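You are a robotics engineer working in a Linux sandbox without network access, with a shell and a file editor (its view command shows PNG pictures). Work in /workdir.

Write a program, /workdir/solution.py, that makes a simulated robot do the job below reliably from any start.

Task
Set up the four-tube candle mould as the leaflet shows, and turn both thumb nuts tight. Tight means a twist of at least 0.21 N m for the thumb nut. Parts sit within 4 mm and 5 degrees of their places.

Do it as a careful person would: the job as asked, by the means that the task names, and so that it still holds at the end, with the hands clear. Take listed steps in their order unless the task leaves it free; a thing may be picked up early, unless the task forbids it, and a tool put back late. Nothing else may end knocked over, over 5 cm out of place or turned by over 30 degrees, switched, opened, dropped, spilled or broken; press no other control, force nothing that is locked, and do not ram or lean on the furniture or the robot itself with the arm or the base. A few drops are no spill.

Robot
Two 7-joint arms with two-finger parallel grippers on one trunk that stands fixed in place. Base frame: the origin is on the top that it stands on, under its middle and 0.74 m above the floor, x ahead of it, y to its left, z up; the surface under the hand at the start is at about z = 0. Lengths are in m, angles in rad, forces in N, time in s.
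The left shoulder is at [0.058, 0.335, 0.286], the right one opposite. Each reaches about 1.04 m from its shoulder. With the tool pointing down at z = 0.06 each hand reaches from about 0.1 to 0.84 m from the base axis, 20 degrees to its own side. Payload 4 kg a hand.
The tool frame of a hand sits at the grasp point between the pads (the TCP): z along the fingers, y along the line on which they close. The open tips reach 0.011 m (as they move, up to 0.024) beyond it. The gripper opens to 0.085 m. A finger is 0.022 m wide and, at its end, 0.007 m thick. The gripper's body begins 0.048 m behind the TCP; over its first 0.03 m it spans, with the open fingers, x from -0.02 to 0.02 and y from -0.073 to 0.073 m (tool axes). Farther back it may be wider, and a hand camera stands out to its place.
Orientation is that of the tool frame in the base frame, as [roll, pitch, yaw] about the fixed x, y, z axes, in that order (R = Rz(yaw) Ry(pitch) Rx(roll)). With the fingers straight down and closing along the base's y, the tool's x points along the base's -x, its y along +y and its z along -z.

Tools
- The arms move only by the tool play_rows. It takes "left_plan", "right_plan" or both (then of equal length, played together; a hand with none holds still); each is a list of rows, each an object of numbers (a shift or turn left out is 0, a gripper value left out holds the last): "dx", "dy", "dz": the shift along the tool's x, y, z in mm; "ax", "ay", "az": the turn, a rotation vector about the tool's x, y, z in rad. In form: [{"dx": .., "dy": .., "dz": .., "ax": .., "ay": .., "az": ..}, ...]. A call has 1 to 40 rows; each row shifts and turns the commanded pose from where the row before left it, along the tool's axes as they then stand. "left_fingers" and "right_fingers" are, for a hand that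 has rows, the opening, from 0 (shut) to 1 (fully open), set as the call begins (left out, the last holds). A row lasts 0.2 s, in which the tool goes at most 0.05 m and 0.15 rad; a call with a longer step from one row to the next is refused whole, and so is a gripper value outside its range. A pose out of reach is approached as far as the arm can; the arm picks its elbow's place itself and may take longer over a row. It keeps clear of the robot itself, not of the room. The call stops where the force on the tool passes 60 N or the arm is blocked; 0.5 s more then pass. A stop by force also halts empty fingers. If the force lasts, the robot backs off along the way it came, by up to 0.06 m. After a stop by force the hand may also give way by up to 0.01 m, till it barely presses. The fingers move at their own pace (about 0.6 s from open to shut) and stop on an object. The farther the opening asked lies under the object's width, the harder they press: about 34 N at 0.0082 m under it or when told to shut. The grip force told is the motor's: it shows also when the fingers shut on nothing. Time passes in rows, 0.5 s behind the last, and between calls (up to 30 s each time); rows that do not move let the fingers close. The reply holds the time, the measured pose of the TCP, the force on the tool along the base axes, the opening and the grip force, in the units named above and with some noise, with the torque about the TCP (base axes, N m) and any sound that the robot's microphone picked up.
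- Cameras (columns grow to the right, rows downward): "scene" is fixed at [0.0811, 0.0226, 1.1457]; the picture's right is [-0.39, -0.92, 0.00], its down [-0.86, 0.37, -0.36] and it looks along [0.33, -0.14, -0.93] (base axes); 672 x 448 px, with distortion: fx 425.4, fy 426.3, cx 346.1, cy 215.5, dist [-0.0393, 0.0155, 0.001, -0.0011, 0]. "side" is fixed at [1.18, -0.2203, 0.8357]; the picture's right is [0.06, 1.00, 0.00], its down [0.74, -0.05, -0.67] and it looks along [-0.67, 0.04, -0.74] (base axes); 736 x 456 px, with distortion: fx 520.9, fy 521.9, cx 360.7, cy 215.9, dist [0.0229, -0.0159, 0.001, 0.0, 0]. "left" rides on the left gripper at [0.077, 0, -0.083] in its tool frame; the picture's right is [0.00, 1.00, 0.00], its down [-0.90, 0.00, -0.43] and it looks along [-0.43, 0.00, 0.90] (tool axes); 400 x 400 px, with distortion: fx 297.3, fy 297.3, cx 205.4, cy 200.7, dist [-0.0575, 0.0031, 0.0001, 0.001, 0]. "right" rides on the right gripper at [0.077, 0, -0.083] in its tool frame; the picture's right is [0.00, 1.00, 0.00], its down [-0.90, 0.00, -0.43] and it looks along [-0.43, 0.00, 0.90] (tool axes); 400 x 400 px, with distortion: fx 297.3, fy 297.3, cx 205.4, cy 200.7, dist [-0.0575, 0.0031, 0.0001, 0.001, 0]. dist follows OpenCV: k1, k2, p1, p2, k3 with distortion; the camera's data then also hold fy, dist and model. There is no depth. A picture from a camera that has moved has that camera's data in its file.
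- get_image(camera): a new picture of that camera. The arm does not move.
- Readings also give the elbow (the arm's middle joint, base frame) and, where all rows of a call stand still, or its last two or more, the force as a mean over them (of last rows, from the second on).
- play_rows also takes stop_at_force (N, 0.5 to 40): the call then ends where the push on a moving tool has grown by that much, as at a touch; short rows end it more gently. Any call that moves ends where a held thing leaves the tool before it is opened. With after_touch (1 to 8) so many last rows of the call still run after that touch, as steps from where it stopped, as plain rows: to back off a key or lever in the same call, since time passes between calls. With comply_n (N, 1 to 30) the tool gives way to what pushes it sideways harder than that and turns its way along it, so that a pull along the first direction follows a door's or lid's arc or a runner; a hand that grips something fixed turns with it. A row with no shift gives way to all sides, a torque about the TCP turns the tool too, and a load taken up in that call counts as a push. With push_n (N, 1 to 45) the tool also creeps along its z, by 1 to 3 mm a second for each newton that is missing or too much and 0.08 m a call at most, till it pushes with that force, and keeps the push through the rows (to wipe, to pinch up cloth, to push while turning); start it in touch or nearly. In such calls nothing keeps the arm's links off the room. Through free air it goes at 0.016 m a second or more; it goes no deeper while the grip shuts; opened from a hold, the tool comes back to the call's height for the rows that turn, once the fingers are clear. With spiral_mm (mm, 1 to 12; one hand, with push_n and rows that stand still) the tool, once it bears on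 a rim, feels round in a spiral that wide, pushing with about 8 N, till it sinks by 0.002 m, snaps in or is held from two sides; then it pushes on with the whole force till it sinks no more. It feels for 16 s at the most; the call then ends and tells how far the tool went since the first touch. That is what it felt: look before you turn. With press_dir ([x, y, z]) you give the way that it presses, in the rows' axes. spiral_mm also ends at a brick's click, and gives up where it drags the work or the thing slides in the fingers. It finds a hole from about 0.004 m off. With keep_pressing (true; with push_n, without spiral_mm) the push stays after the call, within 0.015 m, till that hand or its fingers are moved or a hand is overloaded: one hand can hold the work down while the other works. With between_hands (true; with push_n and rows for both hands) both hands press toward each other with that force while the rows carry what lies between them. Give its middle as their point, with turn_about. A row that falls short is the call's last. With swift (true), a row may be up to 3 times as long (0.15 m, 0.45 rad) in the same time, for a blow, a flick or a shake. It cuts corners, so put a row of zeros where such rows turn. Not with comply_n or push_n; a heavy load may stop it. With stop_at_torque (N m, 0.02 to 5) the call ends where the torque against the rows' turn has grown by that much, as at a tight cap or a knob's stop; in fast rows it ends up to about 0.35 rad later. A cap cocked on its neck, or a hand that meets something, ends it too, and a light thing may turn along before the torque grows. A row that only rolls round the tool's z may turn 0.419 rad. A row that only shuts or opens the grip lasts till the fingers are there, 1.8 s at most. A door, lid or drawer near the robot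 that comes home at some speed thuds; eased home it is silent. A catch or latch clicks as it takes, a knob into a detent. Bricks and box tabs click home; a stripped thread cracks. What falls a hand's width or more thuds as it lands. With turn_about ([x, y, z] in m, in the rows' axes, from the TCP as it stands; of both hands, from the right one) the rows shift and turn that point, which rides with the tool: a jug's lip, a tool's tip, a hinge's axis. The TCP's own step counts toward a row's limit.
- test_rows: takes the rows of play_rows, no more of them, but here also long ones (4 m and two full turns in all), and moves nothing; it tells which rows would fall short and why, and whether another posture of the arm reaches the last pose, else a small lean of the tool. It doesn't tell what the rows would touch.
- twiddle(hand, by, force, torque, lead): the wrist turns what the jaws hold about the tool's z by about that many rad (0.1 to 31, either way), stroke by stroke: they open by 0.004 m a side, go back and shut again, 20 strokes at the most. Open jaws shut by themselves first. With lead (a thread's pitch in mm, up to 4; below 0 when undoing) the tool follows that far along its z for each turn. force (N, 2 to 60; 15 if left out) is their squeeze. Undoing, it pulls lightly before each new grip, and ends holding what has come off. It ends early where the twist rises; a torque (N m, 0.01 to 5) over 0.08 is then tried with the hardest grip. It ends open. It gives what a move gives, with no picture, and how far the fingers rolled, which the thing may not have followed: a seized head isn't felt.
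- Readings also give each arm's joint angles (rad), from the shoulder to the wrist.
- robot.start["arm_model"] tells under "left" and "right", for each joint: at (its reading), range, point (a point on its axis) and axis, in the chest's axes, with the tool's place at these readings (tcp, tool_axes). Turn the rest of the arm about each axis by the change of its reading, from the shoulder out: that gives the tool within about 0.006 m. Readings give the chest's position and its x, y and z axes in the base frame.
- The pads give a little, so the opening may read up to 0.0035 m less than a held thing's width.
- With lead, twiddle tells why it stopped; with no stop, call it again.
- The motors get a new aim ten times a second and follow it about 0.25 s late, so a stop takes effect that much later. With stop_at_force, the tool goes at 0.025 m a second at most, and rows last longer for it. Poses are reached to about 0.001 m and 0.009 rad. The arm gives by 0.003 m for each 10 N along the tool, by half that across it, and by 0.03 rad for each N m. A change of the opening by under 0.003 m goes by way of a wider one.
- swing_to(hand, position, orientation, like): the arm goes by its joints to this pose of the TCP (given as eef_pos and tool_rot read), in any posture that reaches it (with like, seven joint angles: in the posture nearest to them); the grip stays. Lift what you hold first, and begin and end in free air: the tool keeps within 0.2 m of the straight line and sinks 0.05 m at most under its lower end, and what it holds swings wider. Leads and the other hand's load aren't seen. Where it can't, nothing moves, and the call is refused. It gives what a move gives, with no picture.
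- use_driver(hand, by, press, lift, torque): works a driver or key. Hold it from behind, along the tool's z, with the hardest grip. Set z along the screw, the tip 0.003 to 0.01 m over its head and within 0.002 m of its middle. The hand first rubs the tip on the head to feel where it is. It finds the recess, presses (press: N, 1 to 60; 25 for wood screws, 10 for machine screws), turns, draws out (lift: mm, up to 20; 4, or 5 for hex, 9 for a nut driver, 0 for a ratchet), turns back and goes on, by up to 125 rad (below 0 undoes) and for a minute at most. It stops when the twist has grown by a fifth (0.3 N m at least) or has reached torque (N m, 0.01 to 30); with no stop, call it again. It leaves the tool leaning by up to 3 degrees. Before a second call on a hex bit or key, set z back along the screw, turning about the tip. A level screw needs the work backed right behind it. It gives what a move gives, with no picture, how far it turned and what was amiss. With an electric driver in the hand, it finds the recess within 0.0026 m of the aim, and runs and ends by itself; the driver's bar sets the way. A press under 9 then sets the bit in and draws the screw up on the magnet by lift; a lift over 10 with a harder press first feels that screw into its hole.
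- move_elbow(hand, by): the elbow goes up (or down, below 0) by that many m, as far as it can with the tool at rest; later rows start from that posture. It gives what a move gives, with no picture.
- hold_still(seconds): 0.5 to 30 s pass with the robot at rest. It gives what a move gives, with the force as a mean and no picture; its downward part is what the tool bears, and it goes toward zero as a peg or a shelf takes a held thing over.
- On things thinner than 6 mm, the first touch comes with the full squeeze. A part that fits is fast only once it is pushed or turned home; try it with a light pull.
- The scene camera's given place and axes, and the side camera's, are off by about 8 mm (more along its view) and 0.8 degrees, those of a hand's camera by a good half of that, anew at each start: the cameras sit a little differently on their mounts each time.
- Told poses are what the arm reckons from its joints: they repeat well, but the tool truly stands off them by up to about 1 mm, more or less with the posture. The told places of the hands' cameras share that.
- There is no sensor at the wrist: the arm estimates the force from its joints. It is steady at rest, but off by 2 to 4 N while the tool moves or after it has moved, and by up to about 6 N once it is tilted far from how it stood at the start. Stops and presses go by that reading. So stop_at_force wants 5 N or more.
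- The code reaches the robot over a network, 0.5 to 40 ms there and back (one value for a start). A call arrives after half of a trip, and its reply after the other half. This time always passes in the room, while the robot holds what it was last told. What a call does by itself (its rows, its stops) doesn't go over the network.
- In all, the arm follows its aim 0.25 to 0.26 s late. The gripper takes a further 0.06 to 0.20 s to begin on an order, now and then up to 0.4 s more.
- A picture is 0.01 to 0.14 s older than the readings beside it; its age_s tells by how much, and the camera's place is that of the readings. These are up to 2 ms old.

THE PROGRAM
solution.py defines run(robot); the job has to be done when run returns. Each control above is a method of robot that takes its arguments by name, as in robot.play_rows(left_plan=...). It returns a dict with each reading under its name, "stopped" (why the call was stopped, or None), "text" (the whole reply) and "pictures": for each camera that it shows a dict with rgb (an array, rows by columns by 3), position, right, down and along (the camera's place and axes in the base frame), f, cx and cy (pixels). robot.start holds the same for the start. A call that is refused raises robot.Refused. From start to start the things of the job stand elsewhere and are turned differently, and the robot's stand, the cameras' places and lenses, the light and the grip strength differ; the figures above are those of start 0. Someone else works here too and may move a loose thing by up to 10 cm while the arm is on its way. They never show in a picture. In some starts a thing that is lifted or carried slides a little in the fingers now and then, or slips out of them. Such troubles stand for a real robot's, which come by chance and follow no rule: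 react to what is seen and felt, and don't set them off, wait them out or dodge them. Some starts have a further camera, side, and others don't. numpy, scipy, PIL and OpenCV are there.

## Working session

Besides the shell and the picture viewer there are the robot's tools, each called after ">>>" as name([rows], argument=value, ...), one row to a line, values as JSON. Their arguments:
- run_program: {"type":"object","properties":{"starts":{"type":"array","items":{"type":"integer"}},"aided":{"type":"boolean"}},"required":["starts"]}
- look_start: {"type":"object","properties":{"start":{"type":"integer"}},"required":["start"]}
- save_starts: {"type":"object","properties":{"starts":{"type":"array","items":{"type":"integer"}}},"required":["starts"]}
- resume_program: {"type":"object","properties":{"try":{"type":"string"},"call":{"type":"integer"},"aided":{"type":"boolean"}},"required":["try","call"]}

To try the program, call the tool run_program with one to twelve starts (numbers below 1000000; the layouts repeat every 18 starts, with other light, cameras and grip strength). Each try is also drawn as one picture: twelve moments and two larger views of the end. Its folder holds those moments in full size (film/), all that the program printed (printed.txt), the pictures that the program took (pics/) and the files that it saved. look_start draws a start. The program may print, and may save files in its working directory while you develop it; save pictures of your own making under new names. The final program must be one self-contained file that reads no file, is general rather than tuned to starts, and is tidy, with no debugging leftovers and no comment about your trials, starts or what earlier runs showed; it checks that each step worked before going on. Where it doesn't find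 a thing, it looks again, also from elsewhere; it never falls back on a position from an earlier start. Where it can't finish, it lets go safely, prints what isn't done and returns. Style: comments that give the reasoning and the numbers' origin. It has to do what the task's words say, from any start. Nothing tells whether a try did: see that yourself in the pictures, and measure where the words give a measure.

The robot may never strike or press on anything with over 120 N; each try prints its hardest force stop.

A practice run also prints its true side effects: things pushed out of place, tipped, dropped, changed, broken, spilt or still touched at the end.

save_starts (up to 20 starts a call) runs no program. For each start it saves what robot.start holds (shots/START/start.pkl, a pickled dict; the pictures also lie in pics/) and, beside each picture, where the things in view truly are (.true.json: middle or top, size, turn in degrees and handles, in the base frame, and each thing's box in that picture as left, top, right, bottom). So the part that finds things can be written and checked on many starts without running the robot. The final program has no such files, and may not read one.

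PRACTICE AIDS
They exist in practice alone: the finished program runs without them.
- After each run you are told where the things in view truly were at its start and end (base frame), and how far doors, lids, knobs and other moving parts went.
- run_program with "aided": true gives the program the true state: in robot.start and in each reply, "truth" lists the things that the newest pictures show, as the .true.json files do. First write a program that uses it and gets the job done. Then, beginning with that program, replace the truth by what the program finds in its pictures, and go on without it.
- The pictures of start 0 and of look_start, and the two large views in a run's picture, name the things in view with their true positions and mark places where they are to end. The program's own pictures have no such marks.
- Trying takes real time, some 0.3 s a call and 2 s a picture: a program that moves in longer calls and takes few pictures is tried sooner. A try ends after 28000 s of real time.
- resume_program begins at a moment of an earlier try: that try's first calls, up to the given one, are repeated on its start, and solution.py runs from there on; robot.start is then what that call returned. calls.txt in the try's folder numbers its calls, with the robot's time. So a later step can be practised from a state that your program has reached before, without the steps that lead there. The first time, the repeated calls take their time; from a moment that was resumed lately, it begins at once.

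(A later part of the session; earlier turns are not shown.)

```bash
cd /workdir/dev; ls src; cat src/0*.py src/1*.py | head -700
```

```text
00_geometry.py
10_vision.py
20_things.py
30_arm.py
40_job.py
"""Set up the four-tube candle mould and turn both thumb nuts tight.

The leaflet's order: four wick pins into the holes of the base, four tubes over the pins, two spacer sleeves
over the studs, the top plate with its pan upward, two thumb nuts with the boss downward.

The fixed cameras are off by a centimetre or more on the table, so they only tell where to look. Everything is
measured with the hand cameras, which are first calibrated on the mould's base, by fitting the known outline of
a part to its edges in the pictures. Each part is looked at again just before it is gripped, measured in the hand,
lowered by feel and inspected once it is let go. Whatever goes wrong raises Trouble, which has one remedy: put
down what is held, look at everything again and go on from what is really there.

Lengths are in m, angles in rad, forces in N. The sizes of the parts are measured on the parts, their colours on
pictures of them; the figures for the robot come from its description or are measured on it.
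"""
from contextlib import suppress
from itertools import chain, product

import cv2
import numpy as np
from scipy.spatial.transform import Rotation


class Trouble(Exception):
    """A step did not turn out as it should."""


class Refusal(Trouble):
    """The robot refused a move, so nothing has moved."""


# ---------------------------------------------------------------------------------------------------- geometry

UP = np.array([0.0, 0.0, 1.0])


def turn(rotvec):
    return cv2.Rodrigues(np.asarray(rotvec, float))[0]


def turn_of(matrix):
    return Rotation.from_matrix(matrix).as_rotvec()


def about_z(angle):
    return turn(UP * angle)


def heading(vector):
    return float(np.arctan2(vector[1], vector[0]))


def wrap(angle, period=2 * np.pi):
    return (angle + period / 2) % period - period / 2


def norm(vector):
    return float(np.linalg.norm(vector))


def unit(vector):
    return vector / (np.linalg.norm(vector, axis=-1, keepdims=True) + 1e-12)


def at(xy, z):
    return np.array([xy[0], xy[1], z], float)


def apart(a, b):
    """The distance of two points as seen from above."""
    return float(np.hypot(a[0] - b[0], a[1] - b[1]))


def onto(a, b):
    """The shortest rotation that takes direction a to direction b."""
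    axis = np.cross(a, b)
    return turn(unit(axis) * np.arctan2(norm(axis), a @ b))


def attitude(azimuth, lean=0.0):
    """A tool with the fingers down and its x (the camera's side) toward azimuth; lean tips the fingers that way."""
    return about_z(azimuth) @ turn([0, -lean, 0]) @ np.diag([1.0, -1.0, -1.0])


class Pose:
    """A rigid frame. Calling it takes points out of the frame; @ chains two frames."""

    def __init__(self, pos, rot=np.eye(3)):
        self.pos, self.rot = np.array(pos, float), rot

    def __call__(self, points):
        return np.asarray(points) @ self.rot.T + self.pos

    def __matmul__(self, other):
        return Pose(self(other.pos), self.rot @ other.rot)

    def inverse(self):
        return Pose(-self.pos @ self.rot, self.rot.T)

    def shifted(self, by):
        return Pose(self.pos + by, self.rot)

    def at_height(self, z):
        return Pose(at(self.pos, z), self.rot)

    def nudged(self, by, pivot=0.0):
        """Shifted by by[:3] and turned by by[3:6] about the point that lies `pivot` up its own z."""
        rot = turn(by[3:6]) @ self.rot
        return Pose(self.pos + by[:3] + (self.axis - rot[:, 2]) * pivot, rot)

    @property
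    def axis(self):
        return self.rot[:, 2]

    @property
    def tilt(self):
        return float(np.arccos(np.clip(self.rot[2, 2], -1, 1)))

    @property
    def yaw(self):
        return heading(self.rot[:, 0])


def ticks(low, high, step):
    """From low to high, both included, in equal steps no longer than `step`."""
    return np.linspace(low, high, int(np.ceil((high - low) / step)) + 1)


def circle(radius, z, x=0.0, n=36):
    angle = np.arange(n) * 2 * np.pi / n
    return np.stack([x + radius * np.cos(angle), radius * np.sin(angle), np.full(n, z)], 1)


def drum(radius, low, high, x=0.0):
    """Points on the wall of an upright cylinder."""
    return np.vstack([circle(radius, z, x) for z in ticks(low, high, 0.01)])


def box(xs, ys, zs, step=1.0):
    """A lattice of points that fills a box; with no step, only its corners."""
    return np.stack(np.meshgrid(*[ticks(*ends, step) for ends in (xs, ys, zs)]), -1).reshape(-1, 3)


def stretches(loop, keep):
    """The unbroken pieces of a closed line of points for which `keep` holds."""
    order = np.roll(np.arange(len(loop)), -keep.argmin())
    pieces = np.split(order, np.flatnonzero(np.diff(keep[order])) + 1)
    return [loop[piece] for piece in pieces if keep[piece[0]] and len(piece) > 2]


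# ---------------------------------------------------------------------------------------------------- pictures

WOOD = np.array([172, 135, 87], np.float32)  # the table top's colour, to which every picture is balanced
GAMMA = 1.5  # undoes the camera's tone curve, so that a blurred edge lies half way up its slope
BLEED = 0.5  # px by which blur may make all outlines of a thing look wider or narrower


def balanced(rgb):
    """The picture with less grain, and with brightness and colour cast evened out by the wood that it shows."""
    rgb = cv2.GaussianBlur(np.asarray(rgb, np.float32), (0, 0), 0.6) + 6  # the offset steadies ratios in the dark
    pixels = rgb[::3, ::3].reshape(-1, 3)
    red, green, blue = np.log(pixels / WOOD).T
    # Wood is what comes within a camera's cast (15 %) and exposure (a factor of 1.8) of its colour.
    wood = pixels[(abs(red - green) < 0.14) & (abs(blue - green) < 0.15) & (abs(green) < 0.6)]
    return rgb * WOOD / np.median(wood, 0) if len(wood) > 0.03 * len(pixels) else rgb


def colour_maps(rgb):
    """Named maps of a balanced picture: one for each material, and one for each kind of edge."""
    red, green, blue = np.moveaxis(rgb, 2, 0)
    # Colour ratios don't change with shade. Wood lies at r, b = 0.24, -0.44, bare metal at 0.04, -0.04. Each term
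    # is a straight border between two materials in that plane, scaled to rise from 0 to 1 across their gap.
    r, b = np.log(red / green), np.log(blue / green)
    materials = {
        "green": np.minimum(-r - 0.55 * b, 0.1 - r) / 0.2 - 0.3,
        "red": (r + 0.55 * b) / 0.4 - 0.1,
        "blue": np.minimum(b + 0.14, 0.04 - r) / 0.12,
        "brass": np.min([-b - 1.6 * r, -2 * b - 0.5, 4 * r], 0) / 0.24 - 0.35,
        "wood": np.min([r - 0.08, 0.5 - r, -0.2 - b, 0.75 + b], 0) / 0.1,
        "grey": np.min([r + 0.06, 0.24 - r, 0.32 + b, (green - 85) / 400], 0) / 0.07,
        "black": (100 - rgb.max(2)) / 35,
    }
    maps = {name: np.clip(share, 0, 1) for name, share in materials.items()}
    # The edge maps fall by about 1 from inside a thing to outside. Most are linear in the light, which is what blur
    # mixes. "redder" is nil for wood (172 / 135 = 1.27) however it is shaded. "thinner" shows what is narrower
    # than 4 px, and "faint" is the least step that is more than grain.
    light = (rgb / 135) ** GAMMA * (135 / GAMMA)
    red, green, blue = np.moveaxis(light, 2, 0)
    redder = (red - 1.27 ** GAMMA * green) / 40
    broad = cv2.medianBlur(rgb.clip(0, 255).astype(np.uint8), 9)
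    maps.update(greener=(0.8 ** GAMMA * green - red) / 40, redder=redder, unred=-redder,
                unyellow=(1.2 * blue - green) / 40, brassier=-b - 1.6 * r,
                greyer=-4 * np.clip(np.hypot(r - 0.04, b + 0.04), 0.06, 0.3), hue=4 * np.dstack([r, b]),
                lighter=green / 50, darker=-green / 50, any=light / 80,
                thinner=np.linalg.norm(rgb - broad, axis=2) / 20, faint=0.02 + green / 1000)
    return maps


class View:
    """One picture with its camera."""

    def __init__(self, picture):
        self.lens = np.array([[picture["f"], 0, picture["cx"]],
                              [0, picture.get("fy", picture["f"]), picture["cy"]], [0, 0, 1.0]])
        self.dist = np.array(picture.get("dist", np.zeros(5)), float)
        axes = np.array([picture["right"], picture["down"], picture["along"]]).T
        self.told = self.camera = Pose(picture["position"], Rotation.from_matrix(axes).as_matrix())
        self.tool = None  # the tool's pose, for a hand camera
        self.rgb = balanced(picture["rgb"])
        self.maps = colour_maps(self.rgb)
        self.covered = np.zeros(self.rgb.shape[:2], np.uint8)  # what the hand itself hides

    def remount(self, mount):
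        """Correct the camera's told pose by a shift and a turn in its own axes."""
        self.camera = self.told @ Pose(mount[:3], turn(mount[3:]))

    def project(self, points):
        """Pixels of points. The lens model is capped so that points far out of view don't fold back into it."""
        local = (np.asarray(points) - self.camera.pos) @ self.camera.rot
        depth = np.maximum(local[..., 2], 1e-3)
        x, y = local[..., 0] / depth, local[..., 1] / depth
        k1, k2, p1, p2, k3 = self.dist
        rr = np.minimum(x * x + y * y, 1.5)
        gain = 1 + rr * (k1 + rr * (k2 + rr * k3)) + 2 * np.clip(p1 * y + p2 * x, -0.01, 0.01)
        return np.stack([x * gain + p2 * rr, y * gain + p1 * rr], -1) * np.diag(self.lens)[:2] + self.lens[:2, 2]

    def on_level(self, pixels, z):
        """Where the rays of the pixels reach the height z."""
        flat = cv2.undistortPoints(np.asarray(pixels, float).reshape(-1, 1, 2), self.lens, self.dist)[:, 0]
        rays = unit(np.column_stack([flat, np.ones(len(flat))]) @ self.camera.rot.T)
        return self.camera.pos + rays * (z - self.camera.pos[2]) / np.minimum(rays[:, 2:], -0.05)

    def sample(self, name, pixels):
        image, grid = self.maps[name], np.asarray(pixels, np.float32)
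        values = cv2.remap(image, grid.reshape(len(grid), -1, 2), None, cv2.INTER_LINEAR,
                           borderMode=cv2.BORDER_REPLICATE)
        return values.reshape(grid.shape[:-1] + image.shape[2:])

    def shadow(self, solids):
        """The pixels that convex solids take up, with a margin of 2 px for blur."""
        mask = np.zeros_like(self.covered)
        for solid in solids:
            hull = cv2.convexHull(np.clip(self.project(solid), -8000, 8000).round().astype(np.int32))
            cv2.fillConvexPoly(mask, hull, 1)
        return cv2.dilate(mask, np.ones((5, 5), np.uint8))

    def shows(self, pixels, hidden=0):
        """Which pixels lie in the picture, neither behind the hand nor in the mask `hidden`."""
        height, width = self.covered.shape
        u, v = np.moveaxis(np.asarray(pixels).round().astype(int), -1, 0)
        inside = (u > 2) & (u < width - 3) & (v > 2) & (v < height - 3)
        return inside & ((self.covered | hidden)[v.clip(0, height - 1), u.clip(0, width - 1)] == 0)

    def outline(self, pose, solid):
        """The points of a convex solid, in its own frame, that make its silhouette: one every 3 px."""
        pixels = self.project(pose(solid)).astype(np.float32)
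        hull = cv2.convexHull(pixels, clockwise=True, returnPoints=False)[:, 0]
        hull = np.append(hull, hull[0])
        way = np.append(0, np.cumsum(np.linalg.norm(np.diff(pixels[hull], axis=0), axis=1)))
        marks = np.linspace(0, way[-1], int(np.clip(way[-1] / 3, 24, 200)), endpoint=False)
        return np.stack([np.interp(marks, way, coordinate) for coordinate in solid[hull].T], 1)

    def match(self, pose, edge, name, reach, hidden):
        """Find the steepest fall of a map within `reach` px across each point of an edge.

        Returns a function that tells for any pose by how many px the edge's points miss these falls.
        """
        pixels = self.project(pose(edge))
        along = unit(np.gradient(pixels, axis=0))
        outward = np.stack([-along[:, 1], along[:, 0]], 1)
        steps = np.arange(-reach - 1.5, reach + 1.6, 0.25)
        profile = self.sample(name, pixels[:, None] + outward[:, None] * steps[:, None])
        fall, steps = profile[:, :-8] - profile[:, 8:], steps[4:-4]  # over 2 px, the width of the blur
        if fall.ndim == 3:
            fall = np.linalg.norm(fall, axis=2)
        rows, best = np.arange(len(edge)), fall[:, 2:-2].argmax(1) + 2
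        before, peak, after = fall[rows, best - 2], fall[rows, best], fall[rows, best + 2]
        vertex = 0.25 * (before - after) / np.minimum(before + after - 2 * peak, -1e-6)  # of a parabola
        offset = steps[best] + np.clip(vertex, -0.5, 0.5)
        good = (hidden is None or self.shows(pixels, hidden)) & (peak > self.sample("faint", pixels))
        found = (pixels + outward * offset[:, None])[good]
        return lambda pose: ((self.project(pose(edge[good])) - found) * outward[good]).sum(1)

    def agreement(self, points, name, shifts, hidden):
        """For each shift of an edge: the sum of its points' scores, and how many of them are in sight.

        A point scores 1 where the map falls across the edge and not along it, whatever the contrast.
        """
        along = unit(np.gradient(self.project(points), axis=0))
        outward = along[:, ::-1] * [-1, 1]
        pixels = self.project(points + shifts[:, None])
        across, beside = [self.sample(name, pixels - way) - self.sample(name, pixels + way) for way in (outward, along)]
        if across.ndim == 3:
            across, beside = np.linalg.norm(across, axis=2), np.linalg.norm(beside, axis=2)
        score = (across * abs(across) - beside ** 2) / (across ** 2 + beside ** 2 + self.sample("faint", pixels) ** 2)
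        shown = self.shows(pixels, hidden)
        return np.array([(np.maximum(score, -0.3) * shown).sum(1), shown.sum(1)])

    def patches(self, name, z):
        """Length, width, area and pose of each patch of a material, taken to lie at the height z."""
        mask = ((self.maps[name] > 0.5) & (self.covered == 0)).astype(np.uint8)
        mask = cv2.morphologyEx(mask, cv2.MORPH_CLOSE, np.ones((3, 3), np.uint8))
        for contour in cv2.findContours(mask, cv2.RETR_EXTERNAL, cv2.CHAIN_APPROX_NONE)[0]:
            if len(contour) >= 10:
                flat = self.on_level(contour, z)[:, :2].astype(np.float32)
                middle, (length, width), angle = cv2.minAreaRect(flat)
                if length < width:
                    length, width, angle = width, length, angle + 90
                yield length, width, cv2.contourArea(flat), Pose(at(middle, z), about_z(np.radians(angle)))


def solve(residuals, x, slack, scale):
    """Least squares that discounts misses beyond twice `scale` and expects each unknown within its `slack` of 0."""
    for _ in range(2):
        now = residuals(x)
        jacobian = np.stack([(residuals(x + step) - now) * 1e3 for step in np.diag(slack) * 1e-3], 1)
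        change = np.zeros(len(x))
        for _ in range(5):
            weight = 1 / (scale ** 2 + (now + jacobian @ change) ** 2 / 4)
            normal = jacobian.T @ (jacobian * weight[:, None]) + np.eye(len(x))
            change = -np.linalg.solve(normal, jacobian.T @ (weight * now) + x / slack)
        x = x + change * slack
    return x


def fit(views, edges, pose, slack, reaches, solids, pivot=0.0, shift=0.0, mount=None):
    """Move a thing's pose till its edges lie on those in the views, searching ever less far (`reaches`, in px).

    The unknowns are a shift, a turn and the bleed. `solids` are what may hide the thing. Given `mount`, the hand
    camera's mount is fitted into it as well; the pads of the open fingers then serve as a near target.
    """
    slack = np.maximum([*slack, BLEED if mount is None else 0.1], 1e-7)
    x = np.zeros(len(slack))
    x[:3] = shift
    masks = [view.shadow(solids) for view in views]

    def residuals(x):
        if mount is not None:
            mount[:] = x[6:12]
            for view in views:
                view.remount(mount)
        moved = pose.nudged(x, pivot)
        return np.concatenate([misses(moved) for misses in matches] + [misses(tool) for tool, misses in pads]) + x[-1]

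    for reach in reaches:
        now = pose.nudged(x, pivot)
        matches = [view.match(now, edge, name, reach, hidden)
                   for view, hidden in zip(views, masks) for edge, name in edges(view, now)]
        pads = [(view.tool, view.match(view.tool, edge, "darker", 2 * reach - 1.5, None))
                for view in views for edge in PAD_EDGES if mount is not None]
        x = solve(residuals, x, slack, max(0.3, reach / 5))  # a sharp edge is placed to about 0.3 px
        residuals(x)  # leaves the mount at its solution
    return pose.nudged(x, pivot)


def support(views, edges, pose, solids, shifts=np.zeros((1, 3))):
    """How well the views bear out a thing at each shift of a pose, from 0 to 1.

    The worst view or kind of edge counts as much as all together, since a chance match holds in only some. One
    with few points in sight (against 6) is drawn toward the whole.
    """
    sums = {}
    for view in views:
        hidden = view.shadow(solids)
        for edge, name in edges(view, pose):
            agreement = view.agreement(pose(edge), name, shifts, hidden)
            for key in (None, view, name):
                sums[key] = sums.get(key, 0) + agreement
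    total, count = sums.pop(None)
    whole = np.maximum(total, 0) / np.maximum(count, 8)
    scores = np.array([(np.maximum(total, 0) + 6 * whole) / (count + 6) for total, count in sums.values()])
    return np.sqrt(scores.min(0) * scores.mean(0))


class Survey:
    """Several views of one place, laid over each other as plans: only what is at a plan's height coincides."""

    CELL, HALF = 0.0015, 0.27  # a pixel, and about half a picture, of a hand camera from 0.44 m

    def __init__(self, views, middle):
        self.views, self.middle = views, middle
        span = np.arange(-self.HALF, self.HALF, self.CELL)
        self.grid = np.stack(np.meshgrid(span, span, [0.0]), -1)[:, :, 0] + at(middle, 0)
        self.pixels = {}

    def covers(self, point):
        return apart(point, self.middle) < self.HALF and all(view.shows(view.project(point)) for view in self.views)

    def plans(self, name, z):
        """A map as each view shows it at the height z."""
        if z not in self.pixels:
            self.pixels[z] = [view.project(self.grid + UP * z) for view in self.views]
        return np.array([view.sample(name, pixels) * view.shows(pixels)
                         for view, pixels in zip(self.views, self.pixels[z])])

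    def mean(self, plan, inside, size):
        """The mean of a plan over the shape inside(x, y) about each cell."""
        span = np.arange(-int(size / self.CELL), int(size / self.CELL) + 1) * self.CELL
        kernel = inside(*np.meshgrid(span, span)).astype(np.float32)
        return cv2.filter2D(plan, -1, kernel / kernel.sum(), borderType=cv2.BORDER_CONSTANT)

    def ring(self, plan, inner, outer):
        return self.mean(plan, lambda x, y: (np.hypot(x, y) >= inner) & (np.hypot(x, y) <= outer), outer)

    def peaks(self, score, least, spacing, most=8):
        score = score.astype(np.float32)
        for _ in range(most):
            _, best, _, (column, row) = cv2.minMaxLoc(score)
            if best < least:
                return
            cv2.circle(score, (column, row), int(spacing / self.CELL), -np.inf, -1)
            yield row, column

    def spots(self, score, least, spacing=0.022):
        return [self.grid[cell] for cell in self.peaks(score, least, spacing)]

    def middle_of(self, name, point, radius):
        """Where the views' rays to the middle of a material's patch near a point come closest."""
        normal, right = np.eye(3) * 1e-4, point * 1e-4
        for view in self.views:
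            patch = box((-radius, radius), (-radius, radius), (0, 0), self.CELL) + point
            share = view.sample(name, view.project(patch)) + 1e-3
            ray = unit(share @ patch / share.sum() - view.camera.pos)
            across = (np.eye(3) - np.outer(ray, ray)) * share.mean() ** 2
            normal, right = normal + across, right + across @ view.camera.pos
        return np.linalg.solve(normal, right)

    def bar_score(self, plan, angle, radius, length):
        """How far a plan is high in a bar about each cell and low to both its sides and beyond its ends."""
        c, s, half = np.cos(angle), np.sin(angle), length / 2

        def strip(side, start, end):
            return self.mean(plan, lambda x, y: (start <= abs(c * x + s * y)) & (abs(c * x + s * y) < end)
                             & (abs((c * y - s * x) / radius - side) < 0.7), half + 0.015)

        left, bar, right = [strip(side, 0.0, half) for side in (-2, 0, 2)]
        return bar - 0.75 * np.maximum(left, right) - 0.25 * strip(0, half + 0.002, half + 0.014)

    def bars(self, name, radius, length, levels=(0.02, 0.04), most=5):
        """Guesses for the middle of a long thing that lies or leans, with x along it."""
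        angles = np.arange(24) * np.pi / 24
        for z in levels:
            plan = np.mean([view.sample(name, view.project(self.grid + UP * z)) for view in self.views], 0)
            scores = [self.bar_score(plan, angle, radius, length) for angle in angles]
            for cell in self.peaks(np.max(scores, 0), 0.15, 0.04, most):
                yaw = angles[np.argmax([score[cell] for score in scores])]
                slope = np.arcsin(np.clip(2 * (z - 0.02) / length, 0, 0.7))  # with one end on the table
                for pitch in {0.0, slope, -slope}:
                    yield Pose(at(self.grid[cell], z - 0.004), about_z(yaw) @ turn([0, pitch, 0]))

    def clearings(self, radius):
        """Places on the table or on a board with nothing on them, and no edge, within a radius."""
        for name, z in (("wood", 0.0), ("blue", BOARD)):
            bare = (cv2.blur(self.plans(name, z).max(0), (3, 3)) > 0.5).astype(np.uint8)
            room = cv2.distanceTransform(np.pad(bare, 1), cv2.DIST_L2, 3)[1:-1, 1:-1] * self.CELL
            yield from (at(spot, z) for spot in self.spots(room, radius, 0.08)[:5])


class Space:
    """The air up to 0.3 m over the table, as far as the arms reach.

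    A cell is free once a camera has seen the table, a board or a part through it. The leaflet, and anything else
    that stands about, thus stays in doubt and is kept clear of without being recognised.
    """

    CELL, CORNER, SHAPE = 0.02, np.array([-0.3, -1.1, 0.01]), (75, 110, 15)

    def __init__(self):
        self.cells = np.moveaxis(np.indices(self.SHAPE), 0, -1) * self.CELL + self.CORNER
        self.free = np.zeros(self.SHAPE, bool)

    def carve(self, view):
        ground = np.max([view.maps[name] for name in ("wood", "blue", "green", "red", "brass")], 0) > 0.5
        size = int(0.07 * view.lens[0, 0] / view.camera.pos[2]) | 1  # wipes out what is no wider than a tube
        other = cv2.medianBlur((~ground).astype(np.uint8), size)
        self.free |= view.shows(view.project(self.cells), other)

    def doubt(self, points):
        """The share of the points that are not known to be in free air."""
        low = points[points[:, 2] < self.CELL * self.SHAPE[2]]
        cells = np.clip(((low - self.CORNER) / self.CELL).round().astype(int), 0, np.array(self.SHAPE) - 1)
        return (~self.free[tuple(cells.T)]).sum() / len(points)
```

```bash
cd /workdir/dev; sed -n 1,330p src/40_job.py
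```

```text
# ----------------------------------------------------------------------------------------------- what is where

STEPS = (Pin, Tube, Spacer, Plate, Nut)  # the leaflet's order
AHEAD = (0.47, 0.0)  # the middle of the zone that both hands reach


class Bench:
    """What is known of the mould and its parts, and the looking that keeps it true."""

    def __init__(self, robot):
        self.robot = robot
        self.space = Space()
        self.arms = [Arm(robot, name, self.space) for name in ("left", "right")]
        self.arm = self.arms[0]  # the one at work; the other is parked
        self.base = None
        self.parts, self.pegs = [], []
        self.leads = []  # places that are worth a look
        self.attempts = {}  # for each kind, where the hand has gone for one
        self.cluttered = False  # a fallen part lies on the mould, which can't be checked till that is out of the way
        self.ground = None  # the last survey

    def things(self):
        return [self.base] + self.parts + self.pegs

    def vacant(self, kind):
        return [seat for seat in kind.seats if all(part.seat is not seat for part in self.parts)]

    def wanted(self):
        """The kinds that are still missing, in their order."""
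        return [kind for kind in STEPS if self.vacant(kind)]

    def forget(self, *parts):
        self.parts = [part for part in self.parts if part not in parts]

    def on_base(self, part):
        points = self.base.pose.inverse()(np.vstack(part.bodies()))
        return (abs(points[:, :2]) < (0.145, 0.045)).all(1).any()

    def other(self, arm):
        return self.arms[arm is self.arms[0]]

    def use(self, arm):
        if arm is not self.arm:
            self.arm.park()
            self.arm = arm
        return arm

    def overview(self):
        """Views from the fixed cameras, with both arms out of the way."""
        for arm in self.arms[::-1]:
            arm.park()
        cameras = [name for name in ("scene", "side") if name in self.robot.start["pictures"]]
        views = [View(self.robot.get_image(camera=name)["pictures"][name]) for name in cameras]
        for view in views:
            self.space.carve(view)
        return views

    def in_range(self, place):
        return place[0] > 0.05 and apart(place, AHEAD) < 0.55

    def table_places(self):
        """Places 0.24 m apart, so that surveys of them overlap, all over the table that has been seen."""
        cells = self.space.cells[::12, ::12, 0][self.space.free[::12, ::12, 0]]
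        return sorted(filter(self.in_range, cells), key=lambda cell: apart(cell, AHEAD))

    def view_from(self, arm, tool):
        self.use(arm).travel(tool)
        if arm.gap < 0.08:
            arm.set_gap(FULL_GAP)
        view = arm.look()
        self.space.carve(view)
        return view

    def views_of(self, place):
        """Three views of a place by the hand that has it easier; none if neither gets there."""
        options = {arm: arm.vantages(at(place, 0.02)) for arm in self.arms}
        costs = {arm: sum(cost for cost, _, _ in options[arm]) + 1.5 * (arm is not self.arm) for arm in self.arms}
        arm = min(costs, key=costs.get)
        try:
            return [self.view_from(arm, tool) for _, tool, _ in options[arm] if costs[arm] < 15]
        except Trouble:
            return []

    def spot_base(self):
        """The base, roughly: from the fixed cameras, or else by going over the table with the hands."""
        for place in [None] + self.table_places():
            for view in self.overview() if place is None else self.views_of(place):
                for pose in slabs(view, "green", 0.015, 0.28, 0.08):
                    if self.in_range(pose.pos):
                        return pose.at_height(0)
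        raise Trouble("the mould base is nowhere to be seen")

    def calibrate(self, arm):
        """Fit the hand camera's mount and the base's pose together.

        The mount's error turns with the hand and the base does not, so views with the hand twisted by 80 degrees
        either way, and with the base in different parts of the picture, tell the two apart.
        """
        arm.mount, views = np.zeros(6), []
        for distance, twist, side, out, aside in ((0.45, 0, 0, 0, 0), (0.37, 1.4, 0.2, 0, 0.07),
                                                  (0.36, 0, -0.2, -0.35, -0.09), (0.37, -1.4, 0, 0, 0),
                                                  (0.35, 0, 0, 0.2, 0.09)):
            across = about_z(heading(self.base.pose.pos - arm.shoulder) + twist)[:, 1]
            target = self.base.pose(UP * BASE_TOP) + across * aside
            views.append(self.view_from(arm, arm.vantage(target, distance, twist, side, out)[1]))
            if len(views) == 1:
                self.base.pose = (slabs(views[0], "green", 0.017, 0.28, 0.08) or [self.spot_base()])[0].at_height(0)
        studs = self.base.bodies()[1:]
        pose = fit(views, self.base.edges, self.base.pose, [0.01, 0.01, 0.0005, 0, 0, 0.05] + [0.005] * 3 + [0.01] * 3,
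                   (18, 14, 10, 7, 5, 3, 2, 1.5), studs, mount=arm.mount)
        if support(views, self.base.edges, pose, studs)[0] < 0.7:
            raise Trouble(f"the {arm.name} hand's pictures of the base do not agree")
        self.base.pose = pose.at_height(0)

    def place_base(self, pose):
        self.base.pose = pose
        for part in self.parts:
            if part.seat:
                part.pose = pose @ part.seat

    def track_base(self, views):
        """The base is loose and may be moved, so it is measured anew whenever it is in view."""
        known = self.base.pose
        seen = (pose for view in views for pose in slabs(view, "green", 0.017, 0.28, 0.08))
        for guess in chain([known], seen):
            self.place_base(Pose(at(guess.pos, 0), about_z(wrap(guess.yaw - known.yaw, np.pi)) @ known.rot))
            found = self.base.refit(views, self.parts, 0.003 if guess is known else 0.02)
            self.place_base(self.base.pose if found else known)
            if found:
                return True
        return False

    def survey(self, place):
        """Replace what is known of the loose parts round a place by what is seen there now."""
        views = self.views_of(place)
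        if not views:
            return
        if apart(place, self.base.pose.pos) < 0.2:
            self.track_base(views)
        survey = self.ground = Survey(views, place)
        self.parts = [part for part in self.parts if part.seat or not survey.covers(part.middle())]
        guesses = [kind(pose) for kind in self.wanted() for pose in kind.guesses(survey)]
        for kind in self.wanted()[:1]:  # the kind in hand may also have fallen, or be in its seat after all
            places = [self.base.pose @ seat for seat in self.vacant(kind)]
            guesses += map(kind, chain(places, kind.fallen(survey, places)))
        seen = [part for part in guesses if survey.covers(part.middle()) and self.confirm(part, views)]
        # Of rivals for one spot the best stays. Pins come last, since a nut looks like a plug but has a hole to show.
        for part in sorted(seen, key=lambda part: (isinstance(part, Pin), -part.score)):
            if not any(part.excludes(other) for other in self.parts):
                self.parts.append(part)
                part.seat = next((seat for seat in self.vacant(type(part)) if part.sits(self.base.pose @ seat)), None)

    def confirm(self, part, views):
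        """Fit a guess, and accept it if outline and colour bear it out and it could rest there."""
        others = [other for other in self.parts if apart(other.middle(), part.middle()) > 0.02]
        if not part.refit(views, others, 0.006, (-0.01, 0.009), 0.2 * (part.pose.tilt > 0.1)):
            return False
        doubt = self.space.doubt(part.middle() + circle(0.03, 0, n=8))  # high on the leaflet, which pictures the parts
        part.score *= part.tint(views)
        sunk = -part.lowest()
        part.settle()
        return (doubt < 0.7 and part.score > part.least + 0.3 * doubt and sunk < 0.006 + 0.01 * np.sin(part.pose.tilt)
                and part.lowest() < (STUD_TOP + 0.01 if self.on_base(part) else 0.035))

    def hints(self, views):
        """Where the fixed cameras show a patch like a board, the plate, or a pin or nut."""
        places, around = [], circle(0.03, 0.02, n=8)
        for colour, least, most in (("blue", 0.15, 0.36), ("red", 0.035, 0.32), ("brass", 0.015, 0.07)):
            spots = [pose.pos for view in views for length, width, area, pose in view.patches(colour, 0.015)
                     if least < width and length < most and area > 0.4 * length * width]
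            for spot in sorted(filter(self.in_range, spots), key=lambda spot: apart(spot, self.arm.shoulder)):
                if self.space.doubt(spot + around) < 0.4 and all(apart(spot, place) > 0.17 for place in places):
                    places.append(spot)
        return places

    def search(self):
        """Places to survey, the likeliest first."""
        while self.leads:
            yield self.leads.pop(0)
        yield from self.hints(self.overview())
        yield self.base.pose.pos
        yield from self.table_places()

    def find(self, kind):
        """The next loose part of a kind to go for; None if the search shows that all of them are seated."""
        def rank(part):  # after two failures at one spot it looks elsewhere first; what has fallen is cleared first
            failures = sum(apart(part.middle(), place) < 0.02 for place in self.attempts[kind])
            return failures // 2, not self.on_base(part), not part.upright(), apart(part.pose.pos, self.base.pose.pos)

        places = self.search()
        while self.vacant(kind):
            loose = [part for part in self.parts if isinstance(part, kind) and not part.seat]
            best = min(loose, key=rank, default=None)
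            place = None if best and not rank(best)[0] else next(places, None)
            if place is not None:
                self.survey(place)
            elif best:
                return best
            else:
                raise Trouble(f"no {kind.name} is to be seen")

    def in_place(self, part, seat, views):
        part.pose = self.base.pose @ seat
        return self.confirm(part, views) and part.sits(self.base.pose @ seat)

    def inspect(self, part, seat):
        """Whether fresh views show a part in a seat."""
        views = self.views_of(self.base.pose(seat.pos / 2))
        self.track_base(views)
        return self.in_place(part, seat, views)

    def review(self):
        """Check every seated part that lies open, as a fall may have knocked it; then again what that uncovers."""
        for _ in range(2):
            views = self.views_of(self.base.pose.pos)
            self.track_base(views)
            seated = [part for part in self.parts if part.seat]
            doubts = [part for part in seated if not any(other.covers(part) for other in seated)
                      and not self.in_place(part, part.seat, views) and not self.inspect(part, part.seat)]
            strays = [part for part in self.parts if not part.seat and type(part) in self.wanted()[:1]]
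            self.cluttered = bool(doubts) and any(map(self.on_base, strays))
            if self.cluttered or not doubts:
                return
            self.forget(*doubts)
            self.survey(self.base.pose.pos)


# ---------------------------------------------------------------------------------------------- handling parts

MEETING = np.array([0.42, 0.0, 0.41])  # where one hand passes a part to the other, high over everything
BACK = Pose(-UP * 0.1)  # a hand drawn back from there along its fingers
# Where a part is tried, in units of its play: twice at the aim, then on two rings that leave no gap.
HOPS = np.vstack([np.zeros((2, 3)), circle(1, 0, n=6), circle(2, 0, n=10)])


def from_above(grip):
    """Whether a part that is held so can be lowered into the mould: the hand is within 40 degrees of its top."""
    return grip.axis[2] < -0.75


class Hands(Bench):
    """Choosing a grip, and taking, passing, inserting and putting down a part."""

    def __init__(self, robot):
        super().__init__(robot)
        self.origins = {}  # for each kind, the poses from which one has been taken

    def effort(self, arm, tool, gap, cloud):
        """The cost of coming down to a pose: the arm's strain there and above, tight room (under 7 mm), doubt."""
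        if not (arm.reaches(tool) and arm.reaches(tool.shifted(UP * 0.035))):
            return np.inf
        bulk = tool(HAND_BULK)
        room = clearance(tool, gap, cloud) if bulk[:, 2].min() > -0.005 else 0.0
        if room < 0.001:
            return np.inf
        strain = max(arm.strain(tool), arm.strain(arm.within_reach(tool.at_height(0.32))))
        return strain + (max(0.0, 0.007 - room) / 0.002) ** 2 + 200 * self.space.doubt(bulk)

    def cloud(self, part):
        """Points of everything but the part."""
        return np.vstack([body for thing in self.things() if thing is not part for body in thing.bodies()])

    def plan_put(self, arm, part, grip, goals):
        """The cost and the pose of the easiest goal for a held part. Over the mould it has to come straight down."""
        options, cloud = [(np.inf, None)], self.cloud(part)
        for place, spin in product(goals, part.spins()):
            goal = place @ Pose(np.zeros(3), about_z(spin))
            tool = goal @ grip
            top = tool.shifted(UP * (CLEAR + 0.005 - goal.pos[2]))
            if (goal.tilt < 0.1 or not spin) and (arm.reaches(top) or apart(goal.pos, self.base.pose.pos) > 0.13):
                options.append((self.effort(arm, tool, part.jaws(grip)[0] + LOOSE, cloud), goal))
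        return min(options, key=lambda option: option[0])

    def picks(self, part):
        """(cost, arm, the part's pose, grip) for each way to take it, cheapest first; a slanting lift costs extra."""
        around, picks = np.vstack([self.cloud(part)] + part.bodies()), []
        for (pose, grip, dislike), arm in product(part.grips(), self.arms):
            tool = pose @ grip
            top = tool.shifted(UP * (CLEAR - part.pose.pos[2]))
            cost = self.effort(arm, tool, part.jaws(grip)[1], around) + 30 * apart(arm.within_reach(top).pos, top.pos)
            picks.append((cost + dislike + 0.5 * (arm is not self.arm), arm, pose, grip))
        return sorted((pick for pick in picks if pick[0] < 40), key=lambda pick: pick[0])

    def plan(self, part, place):
        """The arm, pose and grip that are cheapest for taking a part and putting it in, by a second hand if need be."""
        least, best, tried = np.inf, None, set()
        for cost, arm, pose, grip in self.picks(part):
            # Grips on a round part that differ only by a spin are put in alike, so the cheapest stands for them all.
            key = (arm, *np.round([grip.rot[2, 0] * 20, grip.rot[2, 2] * 20, grip.pos[2] * 100]))
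            if cost < least and not (part.round and key in tried):
                tried.add(key)
                putter, last = arm, grip
                if not from_above(grip):
                    putter, last = self.other(arm), next(part.counter_grips(grip), None)
                cost += min(self.plan_put(putter, part, last, [place])[0], 40) if last else np.inf
                if cost < least:
                    least, best = cost, (arm, pose, grip)
        if not best:
            raise Trouble(f"the {part.name} cannot be taken as it lies")
        return best

    def examine(self, nut):
        """Settle which way up a nut lies; that shows only from close by."""
        picks, views = self.picks(nut), []
        for _, arm, pose, grip in picks:
            tool = (pose @ grip).shifted(UP * 0.035)
            fresh = all(norm((tool @ arm.lens).pos - view.camera.pos) > 0.1 for view in views)
            if arm is picks[0][1] and fresh and len(views) < 3:
                self.use(arm).travel(tool)
                arm.set_gap(nut.opening)
                arm.plumb(tool)
                views.append(arm.look())
        rivals = [Nut(pose) for pose in chain([nut.pose], nut.attitudes(nut.pose(UP * 0.009)))]
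        for rival in rivals:
            rival.least = 0.3  # from so near, the knurls roughen the outline
        rivals = [rival for rival in rivals if self.confirm(rival, views) and rival.faces_agree(views)]
        if not rivals:
            raise Trouble("it is not clear how the thumb nut lies")
        nut.pose = max(rivals, key=lambda rival: rival.score).pose

    def fetch(self, arm, part, grip):
        """Take a part up. It is looked at twice on the way down, the last time from 12 mm, in case it has moved."""
        opening = part.jaws(grip)[1]
        self.use(arm).travel(part.pose @ grip)
        arm.set_gap(opening)
        for _ in range(2):
            known = part.pose
            seen = part.refit([arm.look()], [other for other in self.parts if not other.seat], 0.005)
```

```bash
cd /workdir/dev; sed -n 331,640p src/40_job.py
```

```text
            part.pose = part.pose.shifted(known.axis * (known.axis @ (known.pos - part.pose.pos)))  # only sideways
            tool = part.pose @ grip
            tips = min(tool(body)[:, 2].min() for body in fingers(opening))
            arm.plumb(tool.shifted(UP * (part.highest() + 0.012 - tips)))
        if not seen:
            raise Trouble(f"the {part.name} is not where it was seen")
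        if arm.feel(tool):  # near the end, that is just the ground beside it
            if arm.tool.pos[2] > tool.pos[2] + part.under + 0.01:
                raise Trouble(f"the fingers met something over the {part.name}")
            arm.move([arm.aim.shifted(UP * 0.002)])
        if part.pose.tilt < 0.1 and part.length > 0.1 and 0.005 < part.lowest() < 0.015 and not self.on_base(part):
            self.pegs.append(Peg(Pose(at(part.pose.pos, BOARD))))
        self.origins.setdefault(type(part), []).append(part.pose)
        arm.take(part, grip)
        arm.plumb(arm.aim.shifted(UP * 0.025), step=0.008)  # slowly, till it is off its holder
        arm.rise()

    def check_hold(self, view):
        """Correct the pose of the part in the fingers; the answer is whether the view shows it."""
        arm, part = self.arm, self.arm.part
        seen = part.refit_held(view)
        arm.hold = arm.tool.inverse() @ part.pose
        return seen

    def take_aim(self, seat):
        """Measure the held part and its target in one picture, so that the errors of arm and camera drop out."""
        view, part = self.arm.look(), self.arm.part
        if not part.target and not self.track_base([view]):
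            raise Trouble("the base is not where it was seen")
        seen = self.check_hold(view)
        if part.target:
            expected = (self.base.pose @ seat).at_height(0)
            target = part.target(expected)
            view.covered |= part.silhouette(view)
            in_sight = view.shows(view.project(np.vstack(target.bodies()))).mean()
            if in_sight > 0.15 and target.refit([view], [], 0.006, yaw=0.0):
                self.place_base(self.base.pose.shifted(target.pose.pos - expected.pos))
            elif in_sight > 0.4:
                raise Trouble(f"there is no {target.name} under the {part.name}")
        return seen

    def over(self, seat, height, aside=0.0):
        """The tool's pose that brings the held part's foot to a height over its seat."""
        return (self.base.pose @ seat.shifted(aside)).at_height(height) @ self.arm.hold.inverse()

    def gauge(self, seat):
        """Find how far a pin hangs below the fingers by touching it down beside its hole (radius 5 mm)."""
        arm, pin = self.arm, self.arm.part
        sides = [np.array([0, y, 0]) for y in (-0.007, 0.007)]
        aside = max(sides, key=lambda side: clearance(self.over(seat, BASE_TOP, side), pin.width, self.cloud(pin)))
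        arm.travel(self.over(seat, CLEAR, aside))
        self.track_base([arm.look()])
        arm.move([self.over(seat, CLEAR, aside)])
        if not arm.feel(self.over(seat, 0.005, aside)):
            raise Trouble("the wick pin does not meet the base")
        arm.hold = arm.tool.inverse() @ pin.pose.at_height(BASE_TOP)
        arm.move([self.over(seat, pin.entry, aside)])

    def offer(self, seat):
        """Bring the held part to just over its seat, by feel, since it may hang lower than it seems."""
        arm, part = self.arm, self.arm.part
        self.check_hold(arm.look())
        arm.travel(self.over(seat, CLEAR))
        self.take_aim(seat)
        arm.move([self.over(seat, part.pose.pos[2])])
        if arm.feel(self.over(seat, part.entry)):
            arm.move([arm.aim.shifted(UP * 0.008)])

    def insert(self, arm, part, seat):
        """Lower the held part till it bears. If that is too high, lift it and try a little to one side.

        It is not rubbed about under pressure: 3 N sideways at the top of a stud would tip the light base.
        """
        if isinstance(part, Pin):
            self.gauge(seat)
        else:
            self.offer(seat)
        for tries, aside in enumerate(HOPS * part.play):
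            if tries in (0, 1, 8) and not self.take_aim(seat) and tries == 8:  # the outer ring is not tried blind
                raise Trouble(f"the {part.name} is not seen in the hand")
            arm.move([self.over(seat, (arm.aim @ arm.hold).pos[2], aside)])
            if not arm.feel(self.over(seat, seat.pos[2] - part.high - 0.008, aside), part.push):
                raise Trouble(f"the {part.name} meets nothing at its place")
            if part.pose.pos[2] < seat.pos[2] + part.high:
                return
            arm.move([arm.aim.shifted(UP * 0.008)])
        raise Trouble(f"the {part.name} does not go into its place")

    def plan_meeting(self, giver, taker):
        """Both tools' poses and the second grip for a hand-over, each hand coming from its own side."""
        options = []
        for grip in giver.part.counter_grips(giver.hold.inverse()):
            for rot in Rotation.random(600, random_state=0).as_matrix():  # attitudes about 20 degrees apart
                tools = {giver: Pose(MEETING, rot), taker: Pose(MEETING, rot) @ giver.hold @ grip}
                inward = min(-tool.axis[1] * np.sign(arm.shoulder[1]) for arm, tool in tools.items())
                if inward > 0.3 and min(tool(HAND_BULK)[:, 2].min() for tool in tools.values()) > TALL:
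                    strain = sum(max(arm.strain(tool), arm.strain(tool @ BACK)) for arm, tool in tools.items())
                    options.append((strain - 4 * inward, tools, grip))
        if not options:
            raise Trouble(f"the {giver.part.name} cannot be passed on as it is held")
        return min(options, key=lambda option: option[0])[1:]

    def hand_over(self, part):
        """Pass a part that was picked up lying to the other hand, which takes it by its head."""
        giver, taker = self.arm, self.other(self.arm)
        tools, grip = self.plan_meeting(giver, taker)
        giver.rise(TALL if part.round else MEETING[2])  # the long plate swings low as it turns
        giver.swing(tools[giver])
        taker.set_gap(part.width + WIDE)
        try:
            taker.swing(tools[taker] @ BACK)
            if taker.feel(tools[taker]):
                raise Trouble(f"the second hand met something before the {part.name}")
            taker.take(part, grip)
            self.arm = taker
        finally:  # whichever hand does not have it withdraws
            idle = self.other(self.arm)
            idle.release()
            if norm(idle.tool.pos - tools[idle].pos) < 0.09:
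                idle.move([tools[idle] @ BACK], step=0.01)
            idle.park()

    def rests(self, part):
        """Lists of poses in which a part could be put down, the safest first: the plate's rack, wide clearings."""
        origins = self.origins[type(part)]
        if not part.round:
            yield origins[:1]
        for radius in (0.09, 0.06, 0.035) if part.round else (0.14,):
            yield [Pose(spot) for spot in self.ground.clearings(radius) if self.in_range(spot)]
        yield origins[-1:]

    def set_down(self, goal):
        arm = self.arm
        arm.travel(goal @ arm.hold.inverse())
        self.check_hold(arm.look())
        tool = goal @ arm.hold.inverse()
        arm.plumb(tool.shifted(UP * 0.06))
        arm.feel(tool.shifted(-UP * 0.012))
        arm.release()
        arm.plumb(arm.above(arm.aim), step=0.015)

    def let_go(self):
        """Empty the hand without dropping anything, and raise it."""
        arm, part = self.arm, self.arm.part
        if part:
            options = [self.plan_put(arm, part, arm.hold.inverse(), goals) for goals in self.rests(part)]
            for goal in [goal for cost, goal in options if cost < 20]:
                with suppress(Trouble):
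                    if arm.part:
                        self.set_down(goal)
        with suppress(Trouble):  # with nowhere to go, it is lowered onto whatever is below
            if arm.part:
                arm.feel(arm.aim.shifted(-UP * min(part.lowest() + 0.005, 0.19)))
        arm.release()
        arm.rise()


# ----------------------------------------------------------------------------------------------------- the job

PITCH = 0.00125  # of the M8 studs
RUN = 38.0  # the turn that takes a nut the 7.5 mm from the start of the thread down to the plate


def persist(step, *arguments):
    """Give a whole stage of the job a second chance."""
    try:
        return step(*arguments)
    except Trouble as trouble:
        print(f"Trying once more: {trouble}.")
        return step(*arguments)


class Job(Hands):
    def __init__(self, robot):
        super().__init__(robot)
        self.tight = set()  # the seats of the nuts that have borne the torque

    def install(self, part, seat):
        """Bring one part into a seat. It counts as seated only once it is seen there with the hand gone."""
        if isinstance(part, Nut):
            self.examine(part)
        arm, part.pose, grip = self.plan(part, self.base.pose @ seat)
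        arm.failed.append(part.pose @ grip)  # stays on the list if the fetch ends in trouble
        self.fetch(arm, part, grip)
        arm.failed.pop()
        if not from_above(grip):
            self.hand_over(part)
        if self.cluttered:
            raise Trouble(f"the {part.name} has to wait till the mould is checked")
        arm = self.arm
        cost, goal = self.plan_put(arm, part, arm.hold.inverse(), [self.base.pose @ seat])
        if cost > 40:
            raise Trouble(f"the {part.name} cannot be put in as it is held")
        self.insert(arm, part, self.base.pose.inverse() @ goal)
        arm.release()
        arm.plumb(arm.above(arm.aim), step=0.015)
        if not self.inspect(part, seat):
            raise Trouble(f"the {part.name} does not sit in its place")
        part.seat = seat

    def recover(self, part, trouble):
        print(f"Looking again: {trouble}.")
        self.let_go()
        self.forget(part)
        self.survey(part.middle())
        if apart(part.middle(), self.base.pose.pos) > 0.2:
            self.survey(self.base.pose.pos)
        self.review()

    def assemble(self):
        """Work on the earliest step that is not complete, till none is left."""
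        self.attempts = {kind: [] for kind in STEPS}
        while self.wanted():
            kind = self.wanted()[0]
            part = self.find(kind)
            if part is None:
                continue
            if len(self.attempts[kind]) >= len(kind.seats) + 7:
                raise Trouble(f"too many attempts at a {kind.name}")
            self.attempts[kind].append(part.middle())
            # Far seats are filled first, so that no load passes over a seated part; one on the base takes the nearest.
            choose = min if self.on_base(part) else max
            seat = choose(self.vacant(kind), key=lambda seat: apart(self.base.pose(seat.pos), part.pose.pos))
            try:
                self.install(part, seat)
            except Trouble as trouble:
                self.recover(part, trouble)

    def plan_turning(self, nut):
        """The arm and the azimuth from which the hand has room, and the wrist has range, for strokes of half a turn."""
        def cost(option):
            arm, azimuth = option
            sweep = [Pose(nut.pose(UP * 0.02), attitude(azimuth - angle)) for angle in np.linspace(0, np.pi, 7)]
            doubt = max(self.space.doubt(tool(HAND_BULK)) for tool in sweep)
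            stretch = max(0.0, norm(arm.wrist(sweep[0])) - 0.67)
            first, last = arm.inverse(sweep[0]), arm.inverse(sweep[-1])
            if first is None or last is None or (last[6] - first[6]) * arm.sense[6] < 0:
                return np.inf
            # During the strokes the robot places the elbow itself, and the right one has the shelf beside it.
            return arm.strain(sweep[3]) + 200 * doubt + 100 * stretch + 2 * (arm.name == "right")

        return min(((arm, azimuth) for arm in self.arms for azimuth in nut.spins()), key=cost)

    def screw(self, nut):
        """Turn a nut by up to 15 rad, after which the hand is centred anew. The answer is whether it is tight."""
        if not self.inspect(nut, nut.seat):
            raise Trouble("the thumb nut does not sit on its stud")
        arm, azimuth = self.plan_turning(nut)
        self.use(arm).travel(Pose(nut.pose.pos, attitude(azimuth)))
        arm.set_gap(0.043)
        nut.refit([arm.look()], [], 0.002)
        tool = Pose(nut.pose(UP * 0.0255), attitude(azimuth))  # the tips stay 2.5 mm over the nut's foot
        arm.plumb(tool.shifted(UP * 0.02))
        if arm.feel(tool) and arm.tool.pos[2] > tool.pos[2] + 0.006:
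            raise Trouble("the fingers met something over the thumb nut")
        # Half as much again as the task's 0.21 N m is asked for. Fingers that roll on beyond the end of the thread
        # are slipping at that, so the margin is then cut down to a seventh.
        reply = arm.command("twiddle", None, hand=arm.name, by=float(np.clip(RUN + 2 - nut.turned, 3, 15)),
                            lead=PITCH * 1000, torque=float(np.interp(nut.turned - RUN, [3, 9], [0.31, 0.24])))
        nut.turned += reply["fingers rolled"]
        firm = "torque asked" in (reply["stopped"] or "")
        if firm and nut.turned < RUN / 2 and nut.pose.pos[2] > nut.seat.pos[2] - 0.003:  # cocked: back it off
            arm.command("twiddle", None, hand=arm.name, by=-max(nut.turned, 1.0), lead=-PITCH * 1000, torque=0.4)
            raise Trouble("the thumb nut binds before it is down")
        arm.plumb(arm.above(arm.aim), step=0.015)
        return firm

    def tighten(self, seat):
        self.tight.discard(seat)
        for _ in range(8):
            self.assemble()  # puts back whatever a mishap has taken off
            nut = next(part for part in self.parts if part.seat is seat)
            try:
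                if self.screw(nut):
                    return self.tight.add(seat)
            except Trouble as trouble:
                self.recover(nut, trouble)
        raise Trouble("a thumb nut does not come tight")

    def work(self):
        self.base = Base(persist(self.spot_base))
        views = self.overview()
        for arm in self.arms:
            persist(self.calibrate, arm)
        self.leads = self.hints(views)
        persist(self.assemble)
        for seat in Nut.seats * 2:  # twice round, since the second nut may press the plate away from the first
            persist(self.tighten, seat)

    def undone(self):
        missing = [f"{len(self.vacant(kind))} x {kind.name} not in place" for kind in STEPS if self.vacant(kind)]
        loose = len(Nut.seats) - len(self.tight)
        return missing + [f"{loose} x thumb nut not tight"] * bool(loose)


def run(robot):
    job = Job(robot)
    try:
        job.work()
    except Trouble as trouble:
        print(f"Stopped: {trouble}.")
        with suppress(Trouble):
            job.let_go()
    with suppress(Trouble):
        job.arm.park()
    undone = job.undone()
    print(f"Not done: {', '.join(undone)}." if undone else "The mould is set up and both thumb nuts are tight.")
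```

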